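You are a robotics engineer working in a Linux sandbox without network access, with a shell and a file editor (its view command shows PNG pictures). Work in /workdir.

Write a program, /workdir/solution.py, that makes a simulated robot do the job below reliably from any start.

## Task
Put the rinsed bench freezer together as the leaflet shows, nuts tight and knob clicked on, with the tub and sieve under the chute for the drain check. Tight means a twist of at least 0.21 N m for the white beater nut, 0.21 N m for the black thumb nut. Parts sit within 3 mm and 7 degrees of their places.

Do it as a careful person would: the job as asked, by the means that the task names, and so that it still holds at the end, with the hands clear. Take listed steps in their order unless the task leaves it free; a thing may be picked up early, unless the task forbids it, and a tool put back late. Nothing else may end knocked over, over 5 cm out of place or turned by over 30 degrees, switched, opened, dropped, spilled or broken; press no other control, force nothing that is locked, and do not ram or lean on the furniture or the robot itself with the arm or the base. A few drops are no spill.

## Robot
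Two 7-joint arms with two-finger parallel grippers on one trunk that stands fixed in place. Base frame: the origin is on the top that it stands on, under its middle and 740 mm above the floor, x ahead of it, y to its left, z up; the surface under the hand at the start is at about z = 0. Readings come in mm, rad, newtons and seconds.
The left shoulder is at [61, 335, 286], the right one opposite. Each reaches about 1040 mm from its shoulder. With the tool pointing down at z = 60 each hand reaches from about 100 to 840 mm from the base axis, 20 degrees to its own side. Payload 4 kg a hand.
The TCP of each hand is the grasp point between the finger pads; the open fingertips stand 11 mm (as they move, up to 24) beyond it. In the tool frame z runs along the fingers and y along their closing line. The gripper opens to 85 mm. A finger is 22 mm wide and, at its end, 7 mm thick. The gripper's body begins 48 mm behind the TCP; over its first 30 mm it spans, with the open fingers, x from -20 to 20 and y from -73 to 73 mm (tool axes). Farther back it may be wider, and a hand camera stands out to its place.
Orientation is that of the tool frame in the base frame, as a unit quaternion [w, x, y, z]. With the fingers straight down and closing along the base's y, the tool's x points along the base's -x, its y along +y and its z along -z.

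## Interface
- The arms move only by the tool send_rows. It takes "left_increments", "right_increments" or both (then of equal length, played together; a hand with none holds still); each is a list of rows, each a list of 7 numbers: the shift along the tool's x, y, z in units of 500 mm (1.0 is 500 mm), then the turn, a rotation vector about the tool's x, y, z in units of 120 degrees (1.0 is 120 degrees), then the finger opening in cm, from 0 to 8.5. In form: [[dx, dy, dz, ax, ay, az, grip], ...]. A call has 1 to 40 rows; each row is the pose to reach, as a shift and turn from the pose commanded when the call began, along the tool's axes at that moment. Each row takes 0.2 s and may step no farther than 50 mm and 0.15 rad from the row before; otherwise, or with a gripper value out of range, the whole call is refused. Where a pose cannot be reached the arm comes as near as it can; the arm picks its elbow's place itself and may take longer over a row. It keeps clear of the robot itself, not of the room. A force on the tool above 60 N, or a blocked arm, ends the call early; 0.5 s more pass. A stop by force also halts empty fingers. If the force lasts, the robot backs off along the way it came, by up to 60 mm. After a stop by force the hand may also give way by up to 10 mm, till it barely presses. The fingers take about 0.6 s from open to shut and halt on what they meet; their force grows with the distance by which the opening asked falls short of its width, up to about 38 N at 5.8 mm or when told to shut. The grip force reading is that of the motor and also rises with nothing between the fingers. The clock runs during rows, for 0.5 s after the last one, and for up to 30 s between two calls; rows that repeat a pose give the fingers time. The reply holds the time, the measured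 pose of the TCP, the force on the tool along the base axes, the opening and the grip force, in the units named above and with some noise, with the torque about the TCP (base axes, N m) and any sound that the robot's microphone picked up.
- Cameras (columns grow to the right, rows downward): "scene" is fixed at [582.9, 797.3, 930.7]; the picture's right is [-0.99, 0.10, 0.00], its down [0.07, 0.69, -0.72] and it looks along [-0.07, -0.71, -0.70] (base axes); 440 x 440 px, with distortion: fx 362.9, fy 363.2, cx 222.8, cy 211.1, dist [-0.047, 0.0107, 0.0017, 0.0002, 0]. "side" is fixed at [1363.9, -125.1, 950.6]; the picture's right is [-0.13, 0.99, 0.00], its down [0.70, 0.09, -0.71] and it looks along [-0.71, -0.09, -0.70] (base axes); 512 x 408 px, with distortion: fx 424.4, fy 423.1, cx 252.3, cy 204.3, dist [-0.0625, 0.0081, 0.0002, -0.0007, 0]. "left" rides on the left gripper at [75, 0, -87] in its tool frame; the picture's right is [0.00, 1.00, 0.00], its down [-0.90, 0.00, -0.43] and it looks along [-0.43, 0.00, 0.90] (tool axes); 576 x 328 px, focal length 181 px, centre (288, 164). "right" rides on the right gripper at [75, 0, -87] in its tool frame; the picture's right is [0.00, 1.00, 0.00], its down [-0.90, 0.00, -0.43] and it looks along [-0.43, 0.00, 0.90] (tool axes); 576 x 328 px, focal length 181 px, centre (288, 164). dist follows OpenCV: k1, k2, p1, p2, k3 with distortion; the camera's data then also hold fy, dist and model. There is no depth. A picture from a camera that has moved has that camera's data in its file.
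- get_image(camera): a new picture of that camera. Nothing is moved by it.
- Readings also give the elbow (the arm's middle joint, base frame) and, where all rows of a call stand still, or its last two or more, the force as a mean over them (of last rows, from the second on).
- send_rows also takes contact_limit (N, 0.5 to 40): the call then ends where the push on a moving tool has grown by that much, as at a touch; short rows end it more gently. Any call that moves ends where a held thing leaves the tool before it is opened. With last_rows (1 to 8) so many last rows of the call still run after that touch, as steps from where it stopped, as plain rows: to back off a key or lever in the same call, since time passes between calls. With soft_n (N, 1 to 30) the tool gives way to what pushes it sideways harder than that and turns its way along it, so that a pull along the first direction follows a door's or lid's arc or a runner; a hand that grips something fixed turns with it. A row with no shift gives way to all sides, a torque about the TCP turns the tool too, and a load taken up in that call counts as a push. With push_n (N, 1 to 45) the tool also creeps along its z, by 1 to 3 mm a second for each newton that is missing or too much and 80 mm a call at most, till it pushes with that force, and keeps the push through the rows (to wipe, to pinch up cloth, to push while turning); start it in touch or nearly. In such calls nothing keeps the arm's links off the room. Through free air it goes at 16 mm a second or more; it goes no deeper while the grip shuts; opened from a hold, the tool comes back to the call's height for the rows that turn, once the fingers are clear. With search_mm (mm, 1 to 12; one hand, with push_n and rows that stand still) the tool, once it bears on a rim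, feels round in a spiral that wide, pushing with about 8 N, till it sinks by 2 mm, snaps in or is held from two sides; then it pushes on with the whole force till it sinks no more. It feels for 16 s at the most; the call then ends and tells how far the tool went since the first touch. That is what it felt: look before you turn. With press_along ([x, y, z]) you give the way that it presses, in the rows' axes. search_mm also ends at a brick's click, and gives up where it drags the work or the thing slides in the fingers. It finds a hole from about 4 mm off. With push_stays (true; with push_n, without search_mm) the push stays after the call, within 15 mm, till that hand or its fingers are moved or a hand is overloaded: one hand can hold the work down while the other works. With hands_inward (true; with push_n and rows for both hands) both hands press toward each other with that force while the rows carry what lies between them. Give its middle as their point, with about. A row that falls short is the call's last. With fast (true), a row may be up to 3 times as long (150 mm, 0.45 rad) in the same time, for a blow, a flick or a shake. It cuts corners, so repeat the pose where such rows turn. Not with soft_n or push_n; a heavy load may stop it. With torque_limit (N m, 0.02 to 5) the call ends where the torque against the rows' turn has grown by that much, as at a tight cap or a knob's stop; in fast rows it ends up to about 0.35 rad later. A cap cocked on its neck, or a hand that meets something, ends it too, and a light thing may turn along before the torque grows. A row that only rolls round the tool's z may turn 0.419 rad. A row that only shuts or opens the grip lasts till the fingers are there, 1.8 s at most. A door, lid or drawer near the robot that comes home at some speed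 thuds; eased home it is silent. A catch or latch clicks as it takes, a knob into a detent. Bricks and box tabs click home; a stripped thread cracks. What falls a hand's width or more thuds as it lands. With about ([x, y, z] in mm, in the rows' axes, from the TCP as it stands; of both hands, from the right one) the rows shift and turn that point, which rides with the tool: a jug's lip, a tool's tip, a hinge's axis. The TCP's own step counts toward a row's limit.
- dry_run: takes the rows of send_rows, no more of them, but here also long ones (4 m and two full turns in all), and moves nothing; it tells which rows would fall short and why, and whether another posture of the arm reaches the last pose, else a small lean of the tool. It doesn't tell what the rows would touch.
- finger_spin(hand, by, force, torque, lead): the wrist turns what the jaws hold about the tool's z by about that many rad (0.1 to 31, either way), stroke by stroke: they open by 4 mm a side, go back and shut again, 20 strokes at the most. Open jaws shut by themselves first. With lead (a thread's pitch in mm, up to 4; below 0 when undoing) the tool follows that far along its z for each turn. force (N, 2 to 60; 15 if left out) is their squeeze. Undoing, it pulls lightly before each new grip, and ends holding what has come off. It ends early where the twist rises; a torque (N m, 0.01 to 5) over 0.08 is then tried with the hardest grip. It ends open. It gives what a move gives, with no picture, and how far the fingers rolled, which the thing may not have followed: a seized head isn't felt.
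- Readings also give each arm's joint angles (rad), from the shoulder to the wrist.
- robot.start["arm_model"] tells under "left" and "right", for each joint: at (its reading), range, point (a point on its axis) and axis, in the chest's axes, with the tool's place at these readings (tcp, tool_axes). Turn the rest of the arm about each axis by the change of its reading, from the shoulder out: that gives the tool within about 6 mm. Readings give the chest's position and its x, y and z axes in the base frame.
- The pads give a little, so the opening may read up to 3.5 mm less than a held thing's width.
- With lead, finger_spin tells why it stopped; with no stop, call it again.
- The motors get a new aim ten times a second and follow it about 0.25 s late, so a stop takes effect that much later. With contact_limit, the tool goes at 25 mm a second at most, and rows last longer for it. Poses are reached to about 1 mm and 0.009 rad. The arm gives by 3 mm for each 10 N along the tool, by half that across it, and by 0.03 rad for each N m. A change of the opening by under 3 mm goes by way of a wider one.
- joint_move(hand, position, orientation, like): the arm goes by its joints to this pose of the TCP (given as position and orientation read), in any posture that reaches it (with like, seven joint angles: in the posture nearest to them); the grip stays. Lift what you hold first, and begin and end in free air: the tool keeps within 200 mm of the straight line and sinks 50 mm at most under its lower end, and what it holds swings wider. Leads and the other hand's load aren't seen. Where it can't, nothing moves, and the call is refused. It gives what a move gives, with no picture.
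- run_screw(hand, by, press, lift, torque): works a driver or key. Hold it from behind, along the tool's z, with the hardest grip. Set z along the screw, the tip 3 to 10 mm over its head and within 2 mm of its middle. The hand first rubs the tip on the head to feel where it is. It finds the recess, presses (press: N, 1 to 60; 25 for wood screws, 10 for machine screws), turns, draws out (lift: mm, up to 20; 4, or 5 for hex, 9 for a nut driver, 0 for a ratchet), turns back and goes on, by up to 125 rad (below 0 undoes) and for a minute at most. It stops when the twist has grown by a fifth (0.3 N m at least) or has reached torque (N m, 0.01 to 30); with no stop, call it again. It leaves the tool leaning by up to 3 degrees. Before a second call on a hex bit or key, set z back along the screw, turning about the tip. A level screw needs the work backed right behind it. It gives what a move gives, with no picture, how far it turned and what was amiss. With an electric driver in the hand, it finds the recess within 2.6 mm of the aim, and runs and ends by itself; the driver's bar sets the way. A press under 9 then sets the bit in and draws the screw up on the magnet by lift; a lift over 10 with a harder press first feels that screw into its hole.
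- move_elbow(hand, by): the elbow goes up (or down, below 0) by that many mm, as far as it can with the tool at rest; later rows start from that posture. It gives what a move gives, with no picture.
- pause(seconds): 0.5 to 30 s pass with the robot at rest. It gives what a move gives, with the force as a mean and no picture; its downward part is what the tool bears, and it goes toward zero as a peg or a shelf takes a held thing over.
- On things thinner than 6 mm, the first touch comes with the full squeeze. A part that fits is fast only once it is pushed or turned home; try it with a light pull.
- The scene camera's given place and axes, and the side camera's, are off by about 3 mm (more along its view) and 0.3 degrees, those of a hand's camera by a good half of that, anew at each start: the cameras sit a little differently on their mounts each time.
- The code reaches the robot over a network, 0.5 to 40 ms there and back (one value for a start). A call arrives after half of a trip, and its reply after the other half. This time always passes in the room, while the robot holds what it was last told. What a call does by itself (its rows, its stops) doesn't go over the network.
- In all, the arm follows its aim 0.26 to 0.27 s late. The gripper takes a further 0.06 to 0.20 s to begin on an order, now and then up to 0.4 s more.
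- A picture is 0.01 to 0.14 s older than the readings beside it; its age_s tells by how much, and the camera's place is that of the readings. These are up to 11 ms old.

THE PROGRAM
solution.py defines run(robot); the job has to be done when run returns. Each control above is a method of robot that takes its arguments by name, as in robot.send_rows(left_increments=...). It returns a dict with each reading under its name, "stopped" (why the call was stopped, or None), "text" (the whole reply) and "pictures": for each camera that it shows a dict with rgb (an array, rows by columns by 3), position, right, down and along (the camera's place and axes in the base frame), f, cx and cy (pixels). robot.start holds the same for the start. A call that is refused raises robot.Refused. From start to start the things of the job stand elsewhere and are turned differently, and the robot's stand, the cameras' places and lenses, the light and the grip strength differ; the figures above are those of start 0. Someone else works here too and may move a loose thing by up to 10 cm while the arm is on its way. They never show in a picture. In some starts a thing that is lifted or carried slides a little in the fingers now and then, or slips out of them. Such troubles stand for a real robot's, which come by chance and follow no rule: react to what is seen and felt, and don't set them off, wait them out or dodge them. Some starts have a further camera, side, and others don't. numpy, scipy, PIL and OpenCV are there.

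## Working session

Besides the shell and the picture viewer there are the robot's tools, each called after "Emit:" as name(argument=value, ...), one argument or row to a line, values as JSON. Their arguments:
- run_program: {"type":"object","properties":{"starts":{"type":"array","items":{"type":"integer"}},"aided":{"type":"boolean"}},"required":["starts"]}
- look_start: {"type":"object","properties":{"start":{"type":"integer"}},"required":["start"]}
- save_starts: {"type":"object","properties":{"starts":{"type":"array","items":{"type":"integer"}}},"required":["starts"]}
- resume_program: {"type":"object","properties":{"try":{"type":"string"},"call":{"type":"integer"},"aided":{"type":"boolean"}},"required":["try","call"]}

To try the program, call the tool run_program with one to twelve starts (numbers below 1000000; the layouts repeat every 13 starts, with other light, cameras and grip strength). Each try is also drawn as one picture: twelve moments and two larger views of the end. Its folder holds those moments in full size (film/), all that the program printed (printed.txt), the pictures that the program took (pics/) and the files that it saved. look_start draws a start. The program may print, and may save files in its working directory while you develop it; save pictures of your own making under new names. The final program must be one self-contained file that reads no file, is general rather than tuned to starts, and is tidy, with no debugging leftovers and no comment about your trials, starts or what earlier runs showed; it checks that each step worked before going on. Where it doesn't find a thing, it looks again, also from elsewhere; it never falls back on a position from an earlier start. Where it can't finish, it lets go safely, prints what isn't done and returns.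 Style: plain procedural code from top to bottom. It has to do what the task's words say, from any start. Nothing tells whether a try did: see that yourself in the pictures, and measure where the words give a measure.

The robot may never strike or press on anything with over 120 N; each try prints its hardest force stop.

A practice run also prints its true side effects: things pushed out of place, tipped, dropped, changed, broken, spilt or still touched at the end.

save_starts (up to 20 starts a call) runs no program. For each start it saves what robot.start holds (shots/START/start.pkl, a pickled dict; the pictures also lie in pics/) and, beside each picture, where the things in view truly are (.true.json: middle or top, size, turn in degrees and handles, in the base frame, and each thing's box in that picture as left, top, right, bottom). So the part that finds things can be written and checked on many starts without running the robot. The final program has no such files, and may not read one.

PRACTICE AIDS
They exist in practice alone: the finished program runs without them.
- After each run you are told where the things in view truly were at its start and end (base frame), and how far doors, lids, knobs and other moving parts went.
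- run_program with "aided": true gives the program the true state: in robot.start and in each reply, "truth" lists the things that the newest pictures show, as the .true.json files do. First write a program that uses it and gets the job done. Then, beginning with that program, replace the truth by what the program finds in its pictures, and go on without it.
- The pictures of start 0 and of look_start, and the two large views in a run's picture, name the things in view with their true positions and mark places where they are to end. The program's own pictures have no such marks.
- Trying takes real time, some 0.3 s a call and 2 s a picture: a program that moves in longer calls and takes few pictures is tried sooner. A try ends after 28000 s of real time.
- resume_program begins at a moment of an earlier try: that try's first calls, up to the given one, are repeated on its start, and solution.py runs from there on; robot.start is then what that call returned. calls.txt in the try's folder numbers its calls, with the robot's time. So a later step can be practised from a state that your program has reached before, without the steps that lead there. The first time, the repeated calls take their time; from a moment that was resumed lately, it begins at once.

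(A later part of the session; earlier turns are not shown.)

Emit:
run_program(
  starts=[0,3,5],
  aided=true,
)

```text
start 0: the program ran to its end; ended at 581 s after 414 calls; force stops 1, the hardest at 60 N; side effects: none; picture: runs/014_start0/film.png
truly, at the start (base frame, mm): shaft seal middle [595.0, -152.0, 6.0], turned 19.0 degrees; lid gasket middle [529.0, -348.0, 5.0], turned 127.0 degrees; small beater middle [655.0, -246.0, 26.0], turned 173.0 degrees; scraper middle [836.0, -268.0, 41.0], turned 143.0 degrees; scraper middle [793.0, -236.0, 41.0], turned 143.0 degrees; barrel lid middle [717.0, -470.0, 12.0], turned 46.0 degrees; feed hopper middle [141.0, -11.0, 29.0], turned 122.0 degrees; finger guard middle [200.0, -75.0, 11.0], turned 169.0 degrees; hopper cover middle [123.0, 109.0, 13.0], turned 36.0 degrees; outlet gate middle [742.0, -197.0, 58.0], turned 143.0 degrees; drip pan middle [415.0, 67.0, 10.0], turned 143.0 degrees; drain tub middle [310.0, 153.0, 27.0], turned 131.0 degrees; small sieve middle [263.0, 22.0, 18.0], turned 139.0 degrees; outlet chute middle [226.0, 237.0, 14.0], turned 126.0 degrees; white beater nut middle [582.0, 24.0, 9.0], turned 52.0 degrees; black thumb nut middle [134.0, 221.0, 9.0], turned 70.0 degrees
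truly, at the end (base frame, mm): shaft seal middle [393.0, -173.0, 101.0], turned 15.0 degrees; lid gasket middle [393.0, -174.0, 173.0], turned 142.0 degrees; small beater middle [393.0, -173.0, 124.0], turned 136.0 degrees; scraper middle [358.0, -139.0, 135.0], turned 136.0 degrees; scraper middle [428.0, -207.0, 135.0], turned -45.0 degrees; barrel lid middle [392.0, -174.0, 190.0], turned 135.0 degrees; feed hopper middle [368.0, -199.0, 215.0], turned 63.0 degrees; hopper cover middle [367.0, -199.0, 251.0], turned -9.0 degrees; outlet gate middle [473.0, -93.0, 140.0], turned 135.0 degrees; drip pan middle [528.0, -39.0, 14.0], turned -135.0 degrees; drain tub middle [529.0, -39.0, 35.0], turned 100.0 degrees; small sieve middle [503.0, -14.0, 53.0], turned 135.0 degrees; outlet chute middle [496.0, -70.0, 85.0], turned 135.0 degrees; white beater nut middle [392.0, -173.0, 165.0], turned 7.0 degrees; black thumb nut middle [471.0, -223.0, 200.0], turned 9.0 degrees; black thumb nut middle [342.0, -95.0, 200.0], turned -24.0 degrees
Trying again: the fingers met something on their way to the seal
The freezer is put together.

start 3: the program ran to its end; ended at 714 s after 462 calls; force stops 7, the hardest at 88 N; side effects: none; picture: runs/014_start3/film.png
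truly, at the start (base frame, mm): shaft seal middle [423.0, -577.0, 6.0], turned 44.0 degrees; lid gasket middle [420.0, -450.0, 5.0], turned 85.0 degrees; small beater middle [358.0, -472.0, 27.0], turned 158.0 degrees; scraper middle [569.0, -681.0, 41.0], turned 84.0 degrees; scraper middle [575.0, -627.0, 41.0], turned 84.0 degrees; barrel lid middle [401.0, -743.0, 12.0], turned -55.0 degrees; feed hopper middle [366.0, 18.0, 29.0], turned 172.0 degrees; finger guard middle [467.0, 105.0, 11.0], turned -17.0 degrees; hopper cover middle [612.0, 251.0, 13.0], turned -179.0 degrees; outlet gate middle [582.0, -564.0, 58.0], turned 84.0 degrees; drip pan middle [517.0, -94.0, 10.0], turned 87.0 degrees; drain tub middle [575.0, 54.0, 27.0], turned 93.0 degrees; small sieve middle [283.0, -97.0, 18.0], turned -167.0 degrees; outlet chute middle [554.0, 147.0, 14.0], turned 2.0 degrees; white beater nut middle [609.0, -438.0, 9.0], turned -1.0 degrees; black thumb nut middle [476.0, 185.0, 9.0], turned 10.0 degrees
truly, at the end (base frame, mm): shaft seal middle [355.0, -250.0, 101.0], turned 82.0 degrees; lid gasket middle [356.0, -250.0, 173.0], turned 114.0 degrees; small beater middle [355.0, -250.0, 124.0], turned -90.0 degrees; scraper middle [355.0, -299.0, 135.0], turned -90.0 degrees; scraper middle [355.0, -202.0, 135.0], turned 90.0 degrees; barrel lid middle [355.0, -249.0, 190.0], turned 90.0 degrees; feed hopper middle [320.0, -250.0, 215.0], turned 141.0 degrees; finger guard middle [319.0, -250.0, 229.0], turned -47.0 degrees; hopper cover middle [319.0, -250.0, 251.0], turned 135.0 degrees; outlet gate middle [468.0, -250.0, 140.0], turned -90.0 degrees; drip pan middle [547.0, -250.0, 14.0], turned 0.0 degrees; drain tub middle [548.0, -250.0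, 35.0], turned 63.0 degrees; small sieve middle [283.0, -97.0, 18.0], turned -167.0 degrees; outlet chute middle [554.0, 147.0, 14.0], turned 2.0 degrees; white beater nut middle [355.0, -250.0, 165.0], turned 64.0 degrees; black thumb nut middle [375.0, -159.0, 200.0], turned 7.0 degrees
Trying again: the fingers met something on their way to the sieve
Trying again: the fingers met something on their way to the sieve
Trying again: the fingers met something on their way to the sieve
Trying again: the fingers met something on their way to the sieve
Trying again: the fingers met something on their way to the sieve
Trying again: the fingers met something on their way to the sieve
Trying again: the fingers met something on their way to the sieve
Stopped: the sieve could not be fitted. Not done: sieve, chute

start 5: the program ran to its end; ended at 358 s after 231 calls; force stops 7, the hardest at 65 N; side effects: none; picture: runs/014_start5/film.png
truly, at the start (base frame, mm): shaft seal middle [560.0, -407.0, 6.0], turned -114.0 degrees; lid gasket middle [358.0, -452.0, 5.0], turned 93.0 degrees; small beater middle [409.0, -469.0, 27.0], turned 119.0 degrees; scraper middle [601.0, -677.0, 41.0], turned 92.0 degrees; scraper middle [599.0, -623.0, 41.0], turned 92.0 degrees; barrel lid middle [426.0, -708.0, 12.0], turned -68.0 degrees; feed hopper middle [340.0, 45.0, 29.0], turned 89.0 degrees; finger guard middle [463.0, 167.0, 11.0], turned -11.0 degrees; hopper cover middle [403.0, 272.0, 13.0], turned 110.0 degrees; outlet gate middle [597.0, -559.0, 58.0], turned 92.0 degrees; drip pan middle [550.0, -61.0, 10.0], turned 84.0 degrees; drain tub middle [569.0, 89.0, 27.0], turned 96.0 degrees; small sieve middle [340.0, -74.0, 18.0], turned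 17.0 degrees; outlet chute middle [171.0, -211.0, 14.0], turned -108.0 degrees; white beater nut middle [509.0, -369.0, 9.0], turned -92.0 degrees; black thumb nut middle [383.0, 106.0, 9.0], turned 13.0 degrees
truly, at the end (base frame, mm): shaft seal middle [355.0, -250.0, 101.0], turned -86.0 degrees; lid gasket middle [357.0, -251.0, 176.0], turned 121.0 degrees; small beater middle [356.0, -250.0, 124.0], turned -90.0 degrees; scraper middle [355.0, -298.0, 135.0], turned -90.0 degrees; scraper middle [356.0, -202.0, 135.0], turned 90.0 degrees; barrel lid middle [426.0, -708.0, 12.0], turned -68.0 degrees; feed hopper middle [340.0, 45.0, 29.0], turned 89.0 degrees; finger guard middle [463.0, 167.0, 11.0], turned -11.0 degrees; hopper cover middle [403.0, 272.0, 13.0], turned 110.0 degrees; outlet gate middle [597.0, -559.0, 58.0], turned 92.0 degrees; drip pan middle [550.0, -61.0, 10.0], turned 84.0 degrees; drain tub middle [569.0, 89.0, 27.0], turned 96.0 degrees; small sieve middle [340.0, -74.0, 18.0], turned 17.0 degrees; white beater nut middle [509.0, -369.0, 9.0], turned -92.0 degrees; black thumb nut middle [383.0, 106.0, 9.0], turned 13.0 degrees; black thumb nut middle [473.0, 240.0, 9.0], turned -175.0 degrees
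Trying again: the fingers met something on their way to the white nut
Trying again: the fingers met something on their way to the white nut
Trying again: the fingers met something on their way to the white nut
Trying again: the fingers met something on their way to the white nut
Trying again: the fingers met something on their way to the white nut
Trying again: the fingers met something on their way to the white nut
Trying again: the fingers met something on their way to the white nut
Stopped: the white nut could not be fitted. Not done: white nut, lid, black nut 1, black nut 2, hopper, guard, cover, gate, knob, pan, tub, sieve, chute
```

```bash
cd /workdir; grep -B4 -A3 -m1 "PRINT Trying" runs/014_start0/log.txt | cut -c1-330; echo; grep -B5 -A1 -m1 "PRINT Trying" runs/014_start3/log.txt | cut -c1-330; echo; grep -B5 -A1 -m1 "PRINT Trying" runs/014_start5/log.txt | cut -c1-330; echo; grep -v "   \. " runs/014_start0/log.txt | grep -v "STATE\|STOCK" | cut -c1-200
```

```text
[76 148s] PICK seal right lean 0 rolls 12 5 open 45.5 32.5 [ 595.5 -152.1    0. ] -> [ 393.3 -173.6   95. ]
[77 150s]    . travel<pick_up<pick_up r send_r  [ 530.6 -188.3  204.6] w 45.7 F [-0.4 -0.6 -0.7]   
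[79 151s]   FIT seal settle<pick_up<pick_up [ 0.4 -0.2  0.  -0.   0.  -0. ] 0.86 TRUE-est [-1.   0.1 -0. ] tilt 0
[80 152s]    . pick_up<pick_up<fit r send_r  [ 538.  -185.4  188.9] w 49.8 F [ 0.1  0.1 -0.3]  stopped in row 2 (right hand): the force on the tool passed its limit at 60 N (the readings are from after the stop); the commande stops so far: 1, the hardest at 60 N
[80 152s] PRINT Trying again: the fingers met something on their way to the seal
[81 152s]    . set_fingers<recover<fit r send_r  [ 537.8 -185.4  188.7] w 57.8 F [-0.1  0.4  0.3]   stops so far: 1, the hardest at 60 N
[82 155s]    . glide<recover<fit r send_r {'contact_limit': 10} [ 537.4 -185.   229.3] w 57.8 F [ 0.9 -0.4 -0.6]   stops so far: 1, the hardest at 60 N
[83 156s]    . travel<seek<fit r send_r  [ 538.8 -170.6  330.8] w 57.8 F [-0.1 -1.  -0.3]   stops so far: 1, the hardest at 60 N

[400 589s] STATE 400 tub
[400 589s] PICK sieve right lean 0 rolls -8 11 open 30.8 17.8 [317.3 -89.9  -0. ] -> [205.7 100.2   0. ]
[401 599s]    . travel<pick_up<pick_up r send_r  [ 261.9 -141.3  207.1] w 30.6 F [ 0.4 -0.1  0.3]   
[403 600s]   FIT sieve settle<pick_up<pick_up [-0.3 -0.1 -0.   0.  -0.  -0.4] 0.77 TRUE-est [-0.8  0.   0.5] tilt 0 yaw 1
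[404 601s]    . pick_up<pick_up<set_aside r send_r  [ 266.1 -129.5  191.3] w 30.6 F [-0.4  0.8  2.2]  stopped in row 2 (right hand): the force on the tool passed its limit at 60 N (the readings are from after the stop); the commande stops so far: 1, the hardest at 60 N
[404 601s] PRINT Trying again: the fingers met something on their way to the sieve
[405 602s]    . set_fingers<recover<fit r send_r  [ 266.1 -129.6  191.2] w 38.7 F [ 0.2 -0.4 -0.6]   stops so far: 1, the hardest at 60 N

[169 272s] STATE 169 scraper 2
[169 272s] PICK white nut right lean 0 rolls -55 30 open 49.4 36.4 [ 508.3 -369.3    0. ] -> [ 355.6 -250.5  155. ]
[170 274s]    . travel<pick_up<pick_up r send_r  [ 471.3 -303.9  202.4] w 50.0 F [-0.6  0.9 -1.6]   
[172 275s]   FIT white nut settle<pick_up<pick_up [ 0.6  0.9  0.   0.   0.  -0. ] 0.66 TRUE-est [-0.5  0.4 -0. ] tilt 0
[173 276s]    . pick_up<pick_up<fit r send_r  [ 469.6 -314.9  180. ] w 64.0 F [0.3 1.1 0. ]  stopped in row 3 (right hand): the force on the tool passed its limit at 64 N (the readings are from after the stop); the commande stops so far: 1, the hardest at 64 N
[173 276s] PRINT Trying again: the fingers met something on their way to the white nut
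[174 277s]    . set_fingers<recover<fit r send_r  [ 470.3 -314.   180.3] w 73.6 F [-0.2  0.9  1.7]   stops so far: 1, the hardest at 64 N

[56 93s] FREEZER [ 393.3 -173.6    0.     0.    -0.    44.9] [ 392.2 -173.    -0.     0.    -0.    45. ]
[56 93s] PICK gasket right lean 0 rolls 11 1 open 29.5 16.5 [ 529.1 -349.     0. ] -> [ 393.3 -173.6  168. ]
[60 130s]   FIT gasket settle<pick_up<pick_up [ 0.1  0.4  0.   0.  -0.  -0. ] 0.9 TRUE-est [-0.5  1.1 -0. ] tilt 0
[65 135s]   FIT gasket sight_load<pick_up<pick_up [ 0.6  0.5  0.9  0.5 -0.5  0.1] 0.6 TRUE-est [-0.5 -0.9 -0. ] tilt 0
[69 141s]   FIT gasket sight_load<carry<insert [ 0.3  0.5  1.7  0.5 -0.5  0.1] 0.7 TRUE-est [-0.4 -1.3  0.3] tilt 0
[76 148s]   FIT gasket inspect<fit<fit [ 0.9  0.4  2.2 -0.5  2.2 -0. ] 0.86 TRUE-est [-0.3 -0.4  3. ] tilt 2
[76 148s] PICK seal right lean 0 rolls 12 5 open 45.5 32.5 [ 595.5 -152.1    0. ] -> [ 393.3 -173.6   95. ]
[79 151s]   FIT seal settle<pick_up<pick_up [ 0.4 -0.2  0.  -0.   0.  -0. ] 0.86 TRUE-est [-1.   0.1 -0. ] tilt 0
[80 152s] PRINT Trying again: the fingers met something on their way to the seal
[85 157s] PICK seal right lean 0 rolls 12 5 open 45.5 32.5 [ 595.9 -152.4    0. ] -> [ 393.3 -173.6   95. ]
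[88 160s]   FIT seal settle<pick_up<pick_up [ 0.2 -0.2  0.   0.   0.  -0. ] 0.85 TRUE-est [-1.1  0.4 -0. ] tilt 0
[93 166s]   FIT seal sight_load<pick_up<pick_up [-0.6  0.4 -0.2 -0.1 -0.3  0.1] 0.79 TRUE-est [-0.3 -0.4  0.9] tilt 0
[97 171s]   FIT seal sight_load<carry<insert [ 0.2  0.6 -1.2 -0.  -2.1  0.1] 0.66 TRUE-est [-0.3 -0.7  0.7] tilt 0
[104 180s]   FIT seal inspect<fit<fit [ 0.4 -0.1 -1.5 -0.   0.4  0. ] 0.67 TRUE-est [-0.3  0.6 -0. ] tilt 0
[104 180s] PICK beater right lean 0 rolls -15 -70 open 48.8 35.8 [ 654.9 -246.6   -0. ] -> [ 393.3 -173.6   98. ]
[107 184s]   FIT beater settle<pick_up<pick_up [ 0.7  0.3  0.  -0.  -0.  -0.2] 0.72 TRUE-est [-0.7  0.4 -0. ] tilt 0 yaw -0
[112 189s]   FIT beater sight_load<pick_up<pick_up [ 0.1  0.3 -1.1 -0.2  0.4 -0.1] 0.8 TRUE-est [-0.8  0.1  0. ] tilt 0 yaw -0
[116 195s]   FIT beater sight_load<carry<insert [ 0.1 -0.3 -1.1  0.2  0.1 -0.1] 0.71 TRUE-est [-1.1  1.   0.5] tilt 0 yaw 0
[123 204s]   FIT beater inspect<fit<fit [0.6 0.1 0.9 0.1 0.  0.3] 0.8 TRUE-est [-0.3  0.6 -0. ] tilt 0 yaw 0
[123 204s] PICK scraper 1 right lean 20 rolls -46 -95 open 34 18 [ 836.3 -269.5    8. ] -> [ 359.2 -139.3  101.5]
[126 209s]   FIT scraper 1 settle<pick_up<pick_up [-0.1 -0.6 -0.   0.  -0.  -0.4] 0.84 TRUE-est [-0.7  1.  -0.2] tilt 0 yaw -1
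[131 214s]   FIT scraper 1 sight_load<pick_up<pick_up [-1.6  0.1  1.5 -0.2  0.2 -0. ] 0.6 TRUE-est [-0.9  0.7 -0.2] tilt 1 yaw -1
[135 220s]   FIT scraper 1 sight_load<carry<insert [-0.9 -0.1  1.4 -0.   5.8 -0.1] 0.52 TRUE-est [-0.8  0.9  0. ] tilt 1 yaw 0
[142 230s]   FIT scraper 1 inspect<fit<fit [-0.3 -0.8  0.6  0.2  0.   0.3] 0.75 TRUE-est [-0.2  0.3  0.2] tilt 0 yaw 0
[142 230s] PICK scraper 2 right lean 10 rolls -46 123 open 34 18 [ 793.3 -236.4    8. ] -> [ 427.4 -207.8  101.5]
[145 234s]   FIT scraper 2 settle<pick_up<pick_up [-0.2 -0.4  0.   0.   0.  -4.6] 0.84 TRUE-est [-0.7  0.2 -0.3] tilt 0 yaw 4
[150 239s]   FIT scraper 2 sight_load<pick_up<pick_up [-2.2 -0.3  3.3  0.3 -0.2 -0.1] 0.71 TRUE-est [-0.3  0.6 -0.2] tilt 0 yaw -0
[154 247s]   FIT scraper 2 sight_load<carry<insert [ 0.2  0.1 -0.7 -0.3  9.3 -0. ] 0.7 TRUE-est [ 0.5 -0.6  0.3] tilt 0 yaw 0
[161 257s]   FIT scraper 2 inspect<fit<fit [ 0.9  0.8  0.7 -0.3 -0.1  0.2] 0.76 TRUE-est [0.6 0.8 0.2] tilt 0 yaw 0
[161 257s] PICK white nut right lean 0 rolls 11 -25 open 49.4 36.4 [582.9  23.2  -0. ] -> [ 393.3 -173.6  155. ]
[164 262s]   FIT white nut settle<pick_up<pick_up [ 0.3 -0.3  0.   0.  -0.  -0. ] 0.64 TRUE-est [-1.4  0.9 -0. ] tilt 0
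[169 266s]   FIT white nut sight_load<pick_up<pick_up [-2.4  0.8  0.9  0.1 -9.  -0. ] 0.67 TRUE-est [-0.2 -0.3 -0. ] tilt 0
[173 271s]   FIT white nut sight_load<carry<insert [-2.9  0.1  3.5 -0.  -5.  -0. ] 0.64 TRUE-est [-0.7  0.1  0.3] tilt 0
[180 278s]   FIT white nut inspect<fit<fit [-0.1 -0.2  1.4  0.2 -0.  -0. ] 0.72 TRUE-est [-1.3  0.6  1. ] tilt 0
[180 278s] PICK lid right lean 0 rolls -33 22 open 64 51 [ 717.4 -471.3   -0. ] -> [ 393.3 -173.6  178. ]
[183 283s]   FIT lid settle<pick_up<pick_up [ 0.5 -0.2  0.  -0.  -0.   0.1] 0.5 TRUE-est [-0.9  1.  -0. ] tilt 0 yaw -0
[188 288s]   FIT lid sight_load<pick_up<pick_up [-0.2 -0.2 -0.6  0.2 -0.   0.1] 0.52 TRUE-est [-0.7  1.2  0.1] tilt 0 yaw -0
[192 294s]   FIT lid sight_load<carry<insert [-0.7  0.3 -0.3 -0.2  0.1  0.1] 0.55 TRUE-est [-1.  -0.6  0.1] tilt 0 yaw 0
[199 301s]   FIT lid inspect<fit<fit [ 0.   0.1 -3.3 -1.9 -1.3  0.1] 0.5 TRUE-est [-1.3 -0.4 -0. ] tilt 0 yaw 0
[199 301s] PICK black nut 1 right lean 0 rolls -7 0 open 49.6 36.6 [135.6 220.3   0. ] -> [ 471.5 -224.1  189.6]
[202 306s]   FIT black nut 1 settle<pick_up<pick_up [ 0.5  0.3 -0.   0.   0.   0. ] 0.75 TRUE-est [-1.5  0.1  0. ] tilt 0
[207 310s]   FIT black nut 1 sight_load<pick_up<pick_up [-0.2  0.7 -0.5  0.1  2.8 -0. ] 0.64 TRUE-est [-0.3 -0.  -0. ] tilt 0
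[211 317s]   FIT black nut 1 sight_load<carry<insert [-5.3  0.3  7.2 -0.1 -7.6 -0. ] 0.61 TRUE-est [0.6 0.4 0.5] tilt 0
[219 331s]   FIT black nut 1 inspect<fit<fit [-0.9  0.5 -0.7  0.  -0.2  0. ] 0.65 TRUE-est [-0.5  1.1  1.4] tilt 0
[219 331s] PICK black nut 2 right lean 0 rolls -4 5 open 49.6 36.6 [ 20.6 185.1   0. ] -> [343.  -95.2 189.6]
[222 337s]   FIT black nut 2 settle<pick_up<pick_up [ 0.8  0.1 -0.  -0.   0.   0. ] 0.74 TRUE-est [ 450.5 -408.9  191. ] tilt 0
[227 341s]   FIT black nut 2 sight_load<pick_up<pick_up [-0.3  0.5 -0.1 -0.1  2.9  0. ] 0.69 TRUE-est [ 450.7 -408.9  191. ] tilt 0
[231 347s]   FIT black nut 2 sight_load<carry<insert [-1.9  0.7  2.4 -0.   2.6  0. ] 0.63 TRUE-est [ 127.6 -126.3  -23.2] tilt 0
[238 354s]   FIT black nut 2 inspect<fit<fit [-1.2 -0.  -1.4  0.1 -0.7  0. ] 0.63 TRUE-est [ 128.  -127.8    1.4] tilt 0
[238 354s] PICK hopper right lean 0 rolls 14 7 open 79 66 [141.3 -11.2   0. ] -> [ 367.6 -199.2  186. ]
[241 357s]   FIT hopper settle<pick_up<pick_up [ 0.3 -0.7  0.  -0.  -0.  -0. ] 0.94 TRUE-est [-1.  -0.2 -0. ] tilt 0
[246 363s]   FIT hopper sight_load<pick_up<pick_up [-0.7  0.6  0.4  0.4 -1.1 -0. ] 0.56 TRUE-est [-0.5 -0.2  0. ] tilt 0
[250 368s]   FIT hopper sight_load<carry<insert [-0.2  0.6  1.2  0.4 -1.2 -0. ] 0.6 TRUE-est [0.5 0.7 0.2] tilt 0
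[257 375s]   FIT hopper inspect<fit<fit [ 0.9 -0.9 -0.2 -0.1  0.2 -0. ] 0.75 TRUE-est [ 0.4  0.2 -0. ] tilt 0
[257 375s] PICK guard right lean 0 rolls -1 7 open 33.5 17.5 [200.2 -75.4   0. ] -> [ 367.6 -199.2  218. ]
[260 380s]   FIT guard settle<pick_up<pick_up [ 0.4 -1.   0.  -0.   0.  -0. ] 0.91 TRUE-est [-1.2  0.5 -0. ] tilt 0
[265 386s]   FIT guard sight_load<pick_up<pick_up [ 0.2  0.9 -0.8 -0.3 -0.1 -0. ] 0.83 TRUE-est [ 0.3 -0.2 -0. ] tilt 0
[269 392s]   FIT guard sight_load<carry<insert [ 0.7  0.7 -0.6 -0.3 -1.1 -0. ] 0.71 TRUE-est [ 0.2 -0.1 -0. ] tilt 0
[276 399s]   FIT guard inspect<fit<fit [-0.  -0.7 -0.7 -0.2 -0.5 -0. ] 0.82 TRUE-est [ 0.4  0.2 -0. ] tilt 0
[276 399s] PICK cover right lean 0 rolls -7 7 open 39 26 [124.5 107.9   0. ] -> [ 367.6 -199.2  238. ]
[279 403s]   FIT cover settle<pick_up<pick_up [ 0.7  0.2  0.  -0.   0.  -0. ] 0.89 TRUE-est [-1.5  0.3 -0. ] tilt 0
[284 408s]   FIT cover sight_load<pick_up<pick_up [-2.3  0.1  0.7 -0.   1.6  0. ] 0.78 TRUE-est [-0.1  0.5  0. ] tilt 0
[288 414s]   FIT cover sight_load<carry<insert [ 0.2  0.4  2.8 -0.1 -4.4 -0. ] 0.65 TRUE-est [0.  0.5 0.3] tilt 0
[295 421s]   FIT cover inspect<fit<fit [-0.4 -0.2 -0.3 -0.3  0.6  0. ] 0.82 TRUE-est [-0.6  0.2 -0. ] tilt 0
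[295 421s] PICK gate right lean 0 rolls -46 -75 open 34 18 [ 743.5 -197.9    8. ] -> [473.3 -93.8  90. ]
[298 425s]   FIT gate settle<pick_up<pick_up [-0.7 -0.6 -0.   0.  -0.  -2.5] 0.59 TRUE-est [-0.6  1.   0. ] tilt 0 yaw 1
[303 430s]   FIT gate sight_load<pick_up<pick_up [-1.1 -0.1  1.8  0.3 -0.4 -0.1] 0.71 TRUE-est [-0.5  0.2  0. ] tilt 0 yaw 1
[307 435s]   FIT gate sight_load<carry<insert [ 0.8 -0.5  1.2  0.8  5.4 -0.4] 0.66 TRUE-est [-0.4  1.1  0.6] tilt 0 yaw 0
[314 444s]   FIT gate inspect<fit<fit [ 0.1  0.2 -0.1 -0.4 -0.  -0.1] 0.74 TRUE-est [-0.3  0.8 -0. ] tilt 0 yaw 0
[314 444s] PICK knob right lean 0 rolls -3 0 open 48.5 35.5 [204.9 340.    0. ] -> [473.3 -93.8 178. ]
[317 450s]   FIT knob settle<pick_up<pick_up [ 1.3 -0.   0.  -0.   0.  -0. ] 0.69 
[322 454s]   FIT knob sight_load<pick_up<pick_up [-4.1  0.8  3.  -0.2  3.3 -0. ] 0.74 
[326 461s]   FIT knob sight_load<carry<insert [-3.7  0.8  3.  -0.1  3.4 -0. ] 0.75 
[334 470s]   FIT knob inspect<fit<fit [ 0.9 -0.2  0.5  0.6 -0.3 -0. ] 0.57 
[334 470s] PICK pan right lean 0 rolls -85 7 open 25 12 [414.8  66.6  -0. ] -> [529.3 -38.    4. ]
[337 474s]   FIT pan settle<pick_up<pick_up [ 1.1  0.1  0.   0.  -0.  -0.5] 0.91 TRUE-est [-0.7  1.  -0. ] tilt 0 yaw 0
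[342 479s]   FIT pan sight_load<pick_up<pick_up [-0.7 -0.6  1.3 -0.9  0.1 -0.2] 0.6 TRUE-est [-1.4  0.5  0. ] tilt 0 yaw 0
[346 485s]   FIT pan sight_load<carry<insert [ 0.   0.4  0.2  0.4 -0.6  0.6] 0.69 TRUE-est [-0.8 -0.4 -0.9] tilt 1 yaw -0
[353 492s]   FIT pan inspect<fit<fit [-0.9 -0.6  0.5 -0.1 -0.1  0.3] 0.67 TRUE-est [-1.3 -1.  -0. ] tilt 0 yaw 0
[353 492s] PICK tub right lean 9 rolls 3 3 open 27 14 [310.4 152.    0. ] -> [529.3 -38.    8. ]
[356 495s]   FIT tub settle<pick_up<pick_up [-0.2 -0.3  0.  -0.  -0.  -0. ] 0.87 TRUE-est [-0.7  0.8  0.4] tilt 0
[361 501s]   FIT tub sight_load<pick_up<pick_up [ 0.   0.3 -1.4  0.6 -0.   0. ] 0.91 TRUE-est [-0.6  0.   0.3] tilt 1
[365 507s]   FIT tub sight_load<carry<insert [ 0.4  0.1  1.3  1.1  0.2 -0. ] 0.64 TRUE-est [-1.4  1.4 -1.4] tilt 3
[372 514s]   FIT tub inspect<fit<fit [-0.1 -0.1  1.3  0.3 -0.2 -0. ] 0.83 TRUE-est [-0.3  0.   0.4] tilt 0
[372 514s] PICK sieve left lean 0 rolls 18 -8 open 35.6 22.6 [289.5  -0.8   0. ] -> [527.9 -37.5  35. ]
[376 524s]   FIT sieve settle<pick_up<pick_up [ 0.4 -0.1 -0.   0.  -0.  -0.4] 0.75 TRUE-est [-0.2 -0.   0.5] tilt 0 yaw -0
[381 530s]   FIT sieve sight_load<pick_up<pick_up [-0.3 -0.1  0.1  0.   0.2 -0.2] 0.64 TRUE-est [0.1 0.3 0.5] tilt 0 yaw -0
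[385 535s]   FIT sieve sight_load<carry<insert [-0.5 -0.   0.3 -0.1  0.2 -0.1] 0.7 TRUE-est [ 0.1  0.  -0.1] tilt 0 yaw 0
[392 544s]   FIT sieve inspect<fit<fit [0.2 0.7 0.8 0.2 0.4 0.3] 0.84 TRUE-est [-0.5 -0.9  0.5] tilt 0 yaw 0
[392 544s] PICK chute right lean 20 rolls -31 12 open 68 55 [226.6 235.9   0. ] -> [497.7 -69.4  71. ]
[396 557s]   FIT chute settle<pick_up<pick_up [ 0.2 -0.6 -0.  -0.   0.  -0.2] 0.78 TRUE-est [-0.9  0.6  0.1] tilt 0 yaw -0
[401 562s]   FIT chute sight_load<pick_up<pick_up [-0.4  0.8  0.1 -0.3 -1.5 -0.2] 0.94 TRUE-est [-0.4 -0.1  0.2] tilt 0 yaw -0
[405 568s]   FIT chute sight_load<carry<insert [-0.3  0.6 -0.7 -0.3 -0.8 -0.4] 0.94 TRUE-est [-0.2 -0.3  0.5] tilt 0 yaw 0
[412 576s]   FIT chute inspect<fit<fit [-0.3 -0.   1.4  0.7  0.4  0.1] 0.73 TRUE-est [-1.7 -0.6  0.1] tilt 4 yaw 0
[412 576s] PRINT The freezer is put together.
```

```bash
cd /workdir; for s in 3 5; do grep "carry<\|inspect<fit" runs/014_start$s/log.txt | grep FIT | cut -c1-170 | sed 's/sight_load<//; s/<fit<fit//; s/FIT//'; done; grep -h "press<" runs/014_start*/log.txt | cut -c1-420; grep -h -i "sound\|click\|thud\|heard" runs/014_start*/log.txt | cut -c1-50,150-420
```

```text
[71 142s]    beater carry<set_down [-0.5 -0.8 -1.2 -0.5 -0.2 -0.2] 0.81 TRUE-est [-0.3  1.   0.5] tilt 0 yaw -0
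[86 162s]    gasket carry<insert [ 0.4  0.1  1.6  0.5 -0.2  0.1] 0.62 TRUE-est [-0.6 -1.  -0.3] tilt 0
[93 168s]    gasket inspect [-0.   0.6 -0.7 -0.3  0.1  0. ] 0.82 TRUE-est [ 0.3 -0.2 -0. ] tilt 0
[105 182s]    seal carry<insert [-0.4  0.1 -1.8 -0.  -1.2 -0. ] 0.67 TRUE-est [-1.5 -0.4  1.7] tilt 2
[112 192s]    seal inspect [-0.4 -0.9 -0.8  0.   0.5  0. ] 0.6 TRUE-est [-0.7 -0.2 -0. ] tilt 0
[124 210s]    beater carry<insert [ 0.4  0.7 -0.7 -0.2  0.1  0.1] 0.73 TRUE-est [ 0.  -0.6 -0.1] tilt 0 yaw -1
[131 219s]    beater inspect [ 0.2 -1.1  0.4  0.   0.2 -0.2] 0.8 TRUE-est [ 0.3 -0.2 -0. ] tilt 0 yaw 0
[143 240s]    scraper 1 carry<insert [ 1.9  0.5 -1.2 -0.6  6.   0.2] 0.58 TRUE-est [-0.1  0.2 -0.5] tilt 1 yaw 0
[150 249s]    scraper 1 inspect [ 0.5  1.   0.9 -0.3 -0.1  0. ] 0.82 TRUE-est [ 0.4 -0.9  0.2] tilt 0 yaw 0
[162 268s]    scraper 2 carry<insert [-2.5 -0.2  1.6  0.4  0.2  0. ] 0.85 TRUE-est [ 0.4 -0.2  0.7] tilt 2 yaw -1
[170 282s]    scraper 2 inspect [ 0.1 -0.4  0.7 -0.1 -0.1 -0.1] 0.71 TRUE-est [-0.7 -0.5  0.2] tilt 0 yaw 0
[182 296s]    white nut carry<insert [-1.8  0.2  0.4 -0.1  3.   0. ] 0.69 TRUE-est [-1.5 -1.4  0.1] tilt 1
[189 303s]    white nut inspect [-1.2 -0.   0.3  0.   0.7 -0. ] 0.63 TRUE-est [-0.7 -0.2  1. ] tilt 0
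[201 321s]    lid carry<insert [-0.5  0.2  2.6 -0.4  0.3 -0.9] 0.42 TRUE-est [-2.   1.1  0.4] tilt 0 yaw -1
[208 328s]    lid inspect [0.5 0.3 0.  0.3 0.3 0. ] 0.48 TRUE-est [-0.7  0.8 -0. ] tilt 0 yaw 0
[220 344s]    black nut 1 carry<insert [-1.9 -0.3  0.7 -0.2  3.4  0. ] 0.7 TRUE-est [-1.  -0.1 -0.2] tilt 0
[227 350s]    black nut 1 inspect [-1.   0.  -0.8  0.1 -0.2  0. ] 0.6 TRUE-est [-0.5 -0.2  1.4] tilt 0
[239 363s]    black nut 2 carry<set_down [-4.6  0.3  5.9  0.  -7.9 -0. ] 0.57 TRUE-est [ -30.9 -418.8  160.3] tilt 0
[255 388s]    black nut 2 carry<insert [-3.4 -0.1  4.7 -0.1  0.4  0. ] 0.66 TRUE-est [  3.5 182.3 -25.6] tilt 0
[263 396s]    black nut 2 inspect [-1.1  0.2 -1.2  0.  -0.4  0. ] 0.6 TRUE-est [ -0.3 181.8   1.4] tilt 0
[275 412s]    hopper carry<insert [-1.3  0.1  0.6 -0.  -0.5  0. ] 0.58 TRUE-est [-0.8 -0.4 -0.3] tilt 0
[282 419s]    hopper inspect [ 0.6  0.   0.3  0.2  0.4 -0. ] 0.7 TRUE-est [ 0.6 -0.2 -0. ] tilt 0
[294 435s]    guard carry<insert [ 0.  -0.1 -0.7  0.  -0.9 -0. ] 0.71 TRUE-est [-0.6 -0.6  0.1] tilt 0
[301 442s]    guard inspect [-0.4 -0.7 -0.9 -0.2 -0.7 -0. ] 0.8 TRUE-est [-0.4 -1.2 -0. ] tilt 0
[314 461s]    cover carry<insert [ 0.2  0.4  0.6 -0.3 -1.6 -0. ] 0.7 TRUE-est [0.5 0.1 0.2] tilt 0
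[321 467s]    cover inspect [-0.4 -0.3 -0.3 -0.3  0.4  0. ] 0.88 TRUE-est [ 0.5  0.1 -0. ] tilt 0
[334 491s]    gate carry<insert [-0.7  0.7  1.3 -1.  -0.5  0.5] 0.61 TRUE-est [ 0.2 -0.4  0.5] tilt 1 yaw 0
[342 519s]    gate inspect [-0.2  0.4  0.3  0.7  0.1 -0.2] 0.77 TRUE-est [ 0.3 -0.1  0. ] tilt 0 yaw 0
[354 535s]    knob carry<insert [-1.8  0.   2.8  0.1  3.9 -0. ] 0.79 
[362 544s]    knob inspect [ 0.6 -0.6  0.5  0.4 -0.2 -0. ] 0.59 
[374 561s]    pan carry<insert [ 0.9  0.4  0.6 -0.4 -0.2 -0.2] 0.66 TRUE-est [-0.  -0.3 -0.7] tilt 1 yaw 1
[381 568s]    pan inspect [-0.5 -0.1  0.5 -0.  -0.6  0.3] 0.7 TRUE-est [-0.7  0.   0. ] tilt 0 yaw 0
[393 582s]    tub carry<insert [-0.4 -0.3  1.8 -1.7  0.2 -0. ] 0.74 TRUE-est [-0.6 -1.4 -1.1] tilt 3
[400 589s]    tub inspect [ 0.4  1.2  1.2 -0.3 -0.2 -0. ] 0.76 TRUE-est [0.3 0.  0.5] tilt 0
[71 137s]    beater carry<set_down [ 1.8  0.3 -2.1  0.4  0.5 -0.1] 0.62 TRUE-est [0.5 0.3 1. ] tilt 1 yaw -0
[86 156s]    gasket carry<insert [ 2.5  0.5  1.4  1.  -0.6  0.4] 0.66 TRUE-est [ 2.5 -0.7  0.4] tilt 1
[93 162s]    gasket inspect [ 0.6  2.6 -0.3  0.4 -0.8  0. ] 0.55 TRUE-est [ 1.4 -0.5  3. ] tilt 3
[105 176s]    seal carry<insert [ 0.8  0.5 -2.1 -0.2 -3.1  0. ] 0.65 TRUE-est [-1.2 -0.   0.7] tilt 1
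[112 186s]    seal inspect [-1.7 -0.5 -0.6  0.1  0.6  0. ] 0.48 TRUE-est [-0.6  0.5 -0. ] tilt 0
[124 203s]    beater carry<insert [-0.7 -0.1 -0.1  0.4 -0.3 -0.4] 0.63 TRUE-est [ 0.3 -0.  -0.3] tilt 0 yaw -0
[131 213s]    beater inspect [-0.1 -0.4  0.7  0.9  0.1 -0.5] 0.63 TRUE-est [ 0.4  0.5 -0. ] tilt 0 yaw 0
[143 234s]    scraper 1 carry<insert [ 1.3  1.  -1.2 -1.3  7.2  0. ] 0.49 TRUE-est [ 0.9  0.3 -0.4] tilt 1 yaw 0
[150 243s]    scraper 1 inspect [ 0.6 -0.3  0.5  0.1 -0.2  0. ] 0.49 TRUE-est [0.4 0.8 0.2] tilt 0 yaw 0
[162 263s]    scraper 2 carry<insert [ 2.   0.1 -1.4  0.   6.2  0. ] 0.43 TRUE-est [-0.4  0.3 -0.3] tilt 0 yaw 0
[169 272s]    scraper 2 inspect [ 0.6  0.4  0.4  0.2 -0.4 -0.4] 0.58 TRUE-est [0.4 0.2 0.2] tilt 0 yaw 0
[214 327s]    . press<insert<fit r send_r {'push_n': 8, 'search_mm': 3} [ 470.7 -223.7  218.3] w 27.7 F [0.1 0.4 0. ] load [ 19.8 -90.2 190.8] t2 stopped in row 2 (right hand): it sank and bears again, or is held from two sides; the commanded pose is now the measured one the right tool went since the first touch: [-0.5, -0.2, -0.4] / stops so far: 1, the hardest at 60 N
[329 466s]    . press<fit<fit r send_r {'push_n': 20} [474.3 -92.5 207.8] w 27.4 F [-2.   0.9 18.9] load [114.7   0.2 177.7] t0  stops so far: 1, the hardest at 60 N
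[165 278s]    . press<insert<fit r send_r {'push_n': 8, 'search_mm': 3} [ 356.2 -205.8  173.6] w 12.2 F [-0.6  0.8  1.5] load [ -1.7  49.5 100.4] t2 stopped in row 2 (right hand): it sank and bears again, or is held from two sides; the commanded pose is now the measured one the right tool went since the first touch: [0.1, 0.4, -35.9]
[258 392s]    . press<insert<fit r send_r {'push_n': 8, 'search_mm': 3} [ 375.9 -340.8  219.4] w 27.2 F [ 0.5 -0.7 -0.7] load [ 19.8 -91.  191.2] t0 stopped in row 2 (right hand): it sank and bears again, or is held from two sides; the commanded pose is now the measured one the right tool went since the first touch: [-1.4, 0.2, -6.7]
[337 514s]    . press<insert<fit r send_r {'push_n': 8, 'search_mm': 3} [ 468.  -251.2  191.3] w 11.7 F [1.1 2.4 6.2] load [113.6   0.1  89.9] t1  the right tool went since the first touch: [-0.8, -0.9, -0.3]
[357 540s]    . press<fit<fit r send_r {'push_n': 20} [ 469.  -250.1  204. ] w 27.6 F [-2.4  1.  20.5] load [114.7   0.3 175.4] t1  
[328 464s]    . glide<insert<fit r send_r {'contac1 (right hand): the force on the tool changed by as much as was asked; the commanded pose now lies on the row's lin heard: snap / stops so far: 1, the hardest at 60 N
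[356 538s]    . glide<insert<fit r send_r {'contacow 1 (right hand): the force on the tool changed by as much as was asked; the commanded pose now lies on the row's lin heard: snap
```

View /workdir/runs/014_start0/film.png

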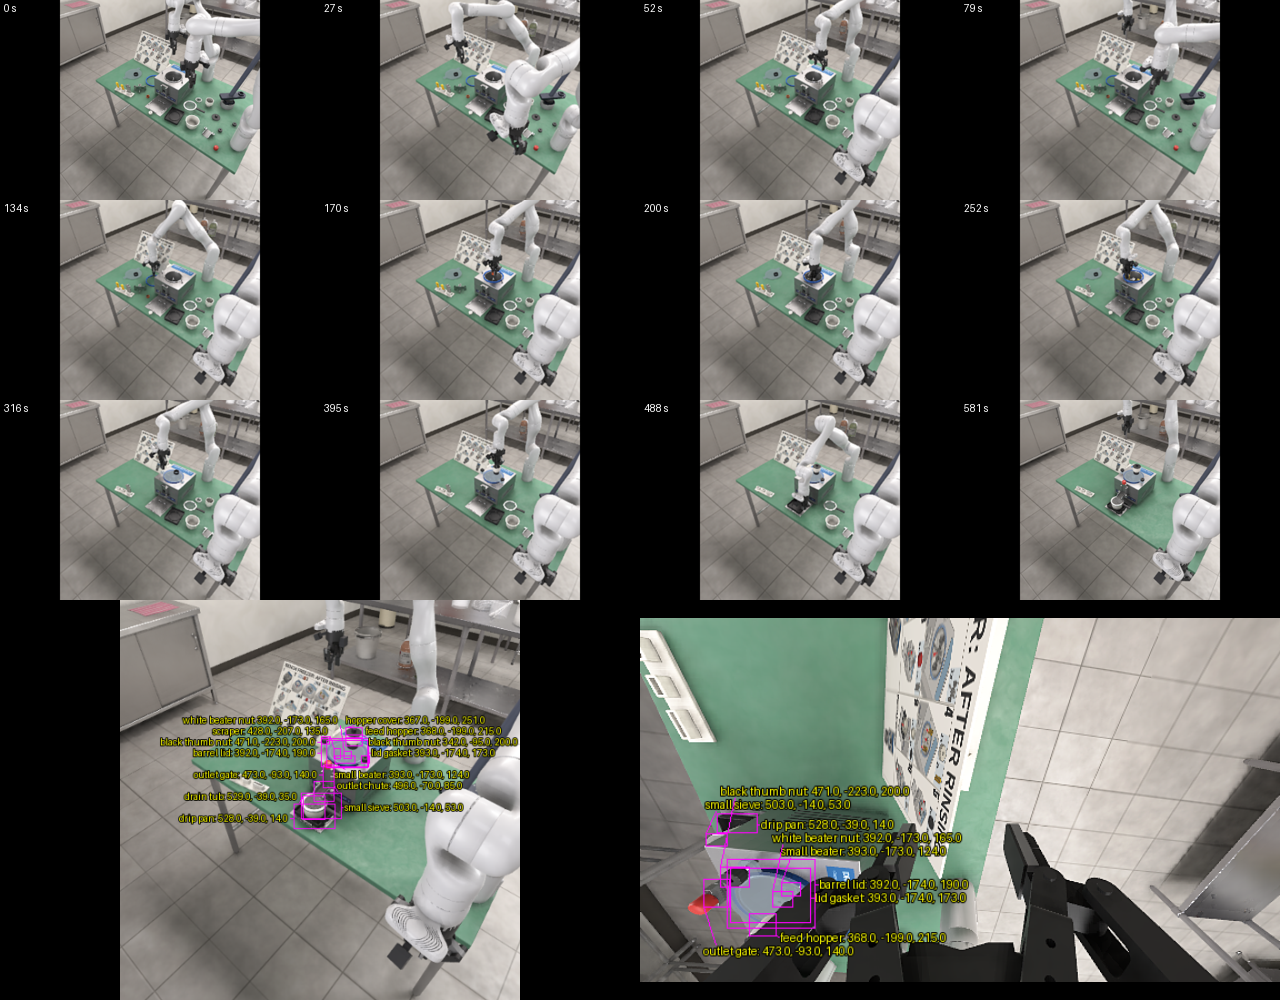

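```bash
cd /workdir; sed -n '/PICK gasket/,/STATE.*gasket/p' runs/014_start5/log.txt | cut -c1-210; sed -n '/FIT gate sight_load<carry/,/STATE.*gate/p' runs/014_start3/log.txt | cut -c1-260; sed -n '/FIT black nut 1 sight_load<carry/,/STATE.*nut 1/p' runs/014_start0/log.txt | cut -c1-230;  sed -n '/FIT chute sight_load<carry/,/STATE.*chute/p' runs/014_start0/log.txt | cut -c1-200
```

```text
[74 142s] PICK gasket right lean 0 rolls 5 -1 open 29.5 16.5 [ 356.9 -451.9    0. ] -> [ 355.6 -250.5  168. ]
[75 144s]    . travel<pick_up<pick_up r send_r  [ 293.1 -413.5  166.4] w 29.7 F [0.  0.5 0.4]   
[77 145s]   FIT gasket settle<pick_up<pick_up [-0.2  1.2  0.  -0.   0.  -0. ] 0.73 TRUE-est [-0.1  0.3 -0. ] tilt 0
[78 147s]    . pick_up<pick_up<fit r send_r  [ 321.  -516.4   49.1] w 29.7 F [-0.5  0.3 -0.8]   
[79 148s]    . glide<pick_up<pick_up r send_r {'contact_limit': 6} [ 323.  -515.    29.2] w 29.7 F [ 0.6 -1.1  0.3]   
[80 149s]    . set_fingers<pick_up<pick_up r send_r  [ 322.9 -514.8   29.2] w 8.4 F [-0.5  0.4 -1. ]   
[82 150s]   FIT gasket sight_load<pick_up<pick_up [ 3.1  0.4 -0.3  0.6 -0.9  0.4] 0.59 TRUE-est [ 1.3 -1.7  0. ] tilt 0
[83 152s]    . pick_up<pick_up<fit r send_r  [ 322.  -514.9   60.5] w 8.4 F [ 1.3  0.1 -0.4] load [   2.2 -200.9   31.3] t0  
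[84 155s]    . travel<carry<insert r send_r  [ 357.1 -322.3  222.8] w 8.4 F [-0.2  0.2 -0.7] load [  1.    1.2 193.9] t0  
[86 156s]   FIT gasket sight_load<carry<insert [ 2.5  0.5  1.4  1.  -0.6  0.4] 0.66 TRUE-est [ 2.5 -0.7  0.4] tilt 1
[87 157s]    . glide<insert<fit r send_r {'contact_limit': 5} [ 357.1 -322.8  213.5] w 8.4 F [-0.6  0.7 -1.3] load [  0.9   0.4 183.9] t0  
[88 158s]    . glide<insert<fit r send_r {'contact_limit': 5} [ 356.6 -324.5  200.2] w 8.4 F [ 0.1 -0.8  1.3] load [  0.5  -1.1 171. ] t0 stopped in row 1 (right hand): the force on the tool changed by as much 
[89 159s]    . set_fingers<let_go<fit r send_r  [ 357.3 -323.1  200.4] w 16.3 F [-0.3 -0.4  0.7]   
[90 161s]    . glide<let_go<fit r send_r {'contact_limit': 8} [ 356.5 -323.2  220. ] w 16.3 F [-0.4 -0.4 -0.3]   
[91 161s]    . inspect<fit<fit r send_r  [ 355.3 -322.8  250. ] w 16.3 F [-0.4  0.1 -0.3]   
[93 162s]   FIT gasket inspect<fit<fit [ 0.6  2.6 -0.3  0.4 -0.8  0. ] 0.55 TRUE-est [ 1.4 -0.5  3. ] tilt 3
[93 162s] STATE 93 gasket
[334 491s]   FIT gate sight_load<carry<insert [-0.7  0.7  1.3 -1.  -0.5  0.5] 0.61 TRUE-est [ 0.2 -0.4  0.5] tilt 1 yaw 0
[335 492s]    . glide<insert<fit r send_r {'contact_limit': 5} [ 468.6 -249.6  278.1] w 11.7 F [-0.8 -0.1 -1.8] load [113.3   1.1 176.7] t0  
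[336 494s]    . glide<insert<fit r send_r {'contact_limit': 5} [ 468.9 -250.5  250.5] w 11.7 F [ 0.1  0.4 -2. ] load [113.3   0.2 149.1] t0 stopped in row 1 (right hand): the force on the tool changed by as much as was asked; the commanded pose now lies on the
[337 514s]    . press<insert<fit r send_r {'push_n': 8, 'search_mm': 3} [ 468.  -251.2  191.3] w 11.7 F [1.1 2.4 6.2] load [113.6   0.1  89.9] t1  the right tool went since the first touch: [-0.8, -0.9, -0.3]
[338 516s]    . set_fingers<let_go<fit r send_r  [ 467.9 -251.2  191.4] w 17.5 F [ 0.2 -0.1  0.3]   
[339 517s]    . glide<let_go<fit r send_r {'contact_limit': 8} [ 466.3 -255.1  207.6] w 17.5 F [-0.7  0.  -0.8]   
[340 518s]    . inspect<fit<fit r send_r  [ 464.1 -253.6  283.8] w 17.5 F [-0.2 -0.3 -1. ]   
[342 519s]   FIT gate inspect<fit<fit [-0.2  0.4  0.3  0.7  0.1 -0.2] 0.77 TRUE-est [ 0.3 -0.1  0. ] tilt 0 yaw 0
[342 519s] STATE 342 gate
[211 317s]   FIT black nut 1 sight_load<carry<insert [-5.3  0.3  7.2 -0.1 -7.6 -0. ] 0.61 TRUE-est [0.6 0.4 0.5] tilt 0
[212 318s]    . glide<insert<fit r send_r {'contact_limit': 5} [ 471.4 -223.9  235.3] w 27.7 F [0.1 0.3 0.2] load [ 19.5 -90.5 207.8] t0  stops so far: 1, the hardest at 60 N
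[213 319s]    . glide<insert<fit r send_r {'contact_limit': 5} [ 471.9 -223.7  225.9] w 27.7 F [0.1 0.3 0.4] load [ 20.  -90.8 198.4] t0 stopped in row 1 (right hand): the force on the tool changed by as much as was asked; the com
[214 327s]    . press<insert<fit r send_r {'push_n': 8, 'search_mm': 3} [ 470.7 -223.7  218.3] w 27.7 F [0.1 0.4 0. ] load [ 19.8 -90.2 190.8] t2 stopped in row 2 (right hand): it sank and bears again, or is held from two sides; t
[215 328s]    . set_fingers<spin<screw_on r send_r  [ 470.9 -223.7  218.3] w 40.6 F [-0.5  0.1  0.3]   stops so far: 1, the hardest at 60 N
[216 330s]    . glide<screw_on<fit r send_r {'contact_limit': 8} [ 470.7 -222.8  238.6] w 40.6 F [-0.2 -0.6  0.4]   stops so far: 1, the hardest at 60 N
[217 330s]    . inspect<fit<fit r send_r  [ 470.9 -223.   269.1] w 40.6 F [0.  0.2 0.6]   stops so far: 1, the hardest at 60 N
[219 331s]   FIT black nut 1 inspect<fit<fit [-0.9  0.5 -0.7  0.  -0.2  0. ] 0.65 TRUE-est [-0.5  1.1  1.4] tilt 0
[219 331s] STATE 219 black nut 1
[405 568s]   FIT chute sight_load<carry<insert [-0.3  0.6 -0.7 -0.3 -0.8 -0.4] 0.94 TRUE-est [-0.2 -0.3  0.5] tilt 0 yaw 0
[406 569s]    . glide<insert<fit r send_r {'contact_limit': 5} [504.9 -60.8 131.4] w 46.0 F [-0.1 -0.8 -1.8] load [148.1   1.1  96.7] t0  stops so far: 1, the hardest at 60 N
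[407 571s]    . glide<insert<fit r send_r {'contact_limit': 5} [504.6 -61.4 106.6] w 46.0 F [-0.1  0.9 -0.1] load [147.3   0.9  71.9] t0 stopped in row 1 (right hand): the force on the tool changed by
[408 572s]    . set_fingers<let_go<fit r send_r  [504.5 -62.7 106.5] w 55.3 F [-0.3  0.5  0.6]   stops so far: 1, the hardest at 60 N
[409 574s]    . glide<let_go<fit r send_r {'contact_limit': 8} [504.5 -62.1 126.9] w 55.3 F [-0.1  0.7 -0.6]   stops so far: 1, the hardest at 60 N
[410 575s]    . inspect<fit<fit r send_r  [504.1 -62.7 157.7] w 55.3 F [ 0.5 -0.6 -0.3]   stops so far: 1, the hardest at 60 N
[412 576s]   FIT chute inspect<fit<fit [-0.3 -0.   1.4  0.7  0.4  0.1] 0.73 TRUE-est [-1.7 -0.6  0.1] tilt 4 yaw 0
[412 576s] STATE 412 chute
```

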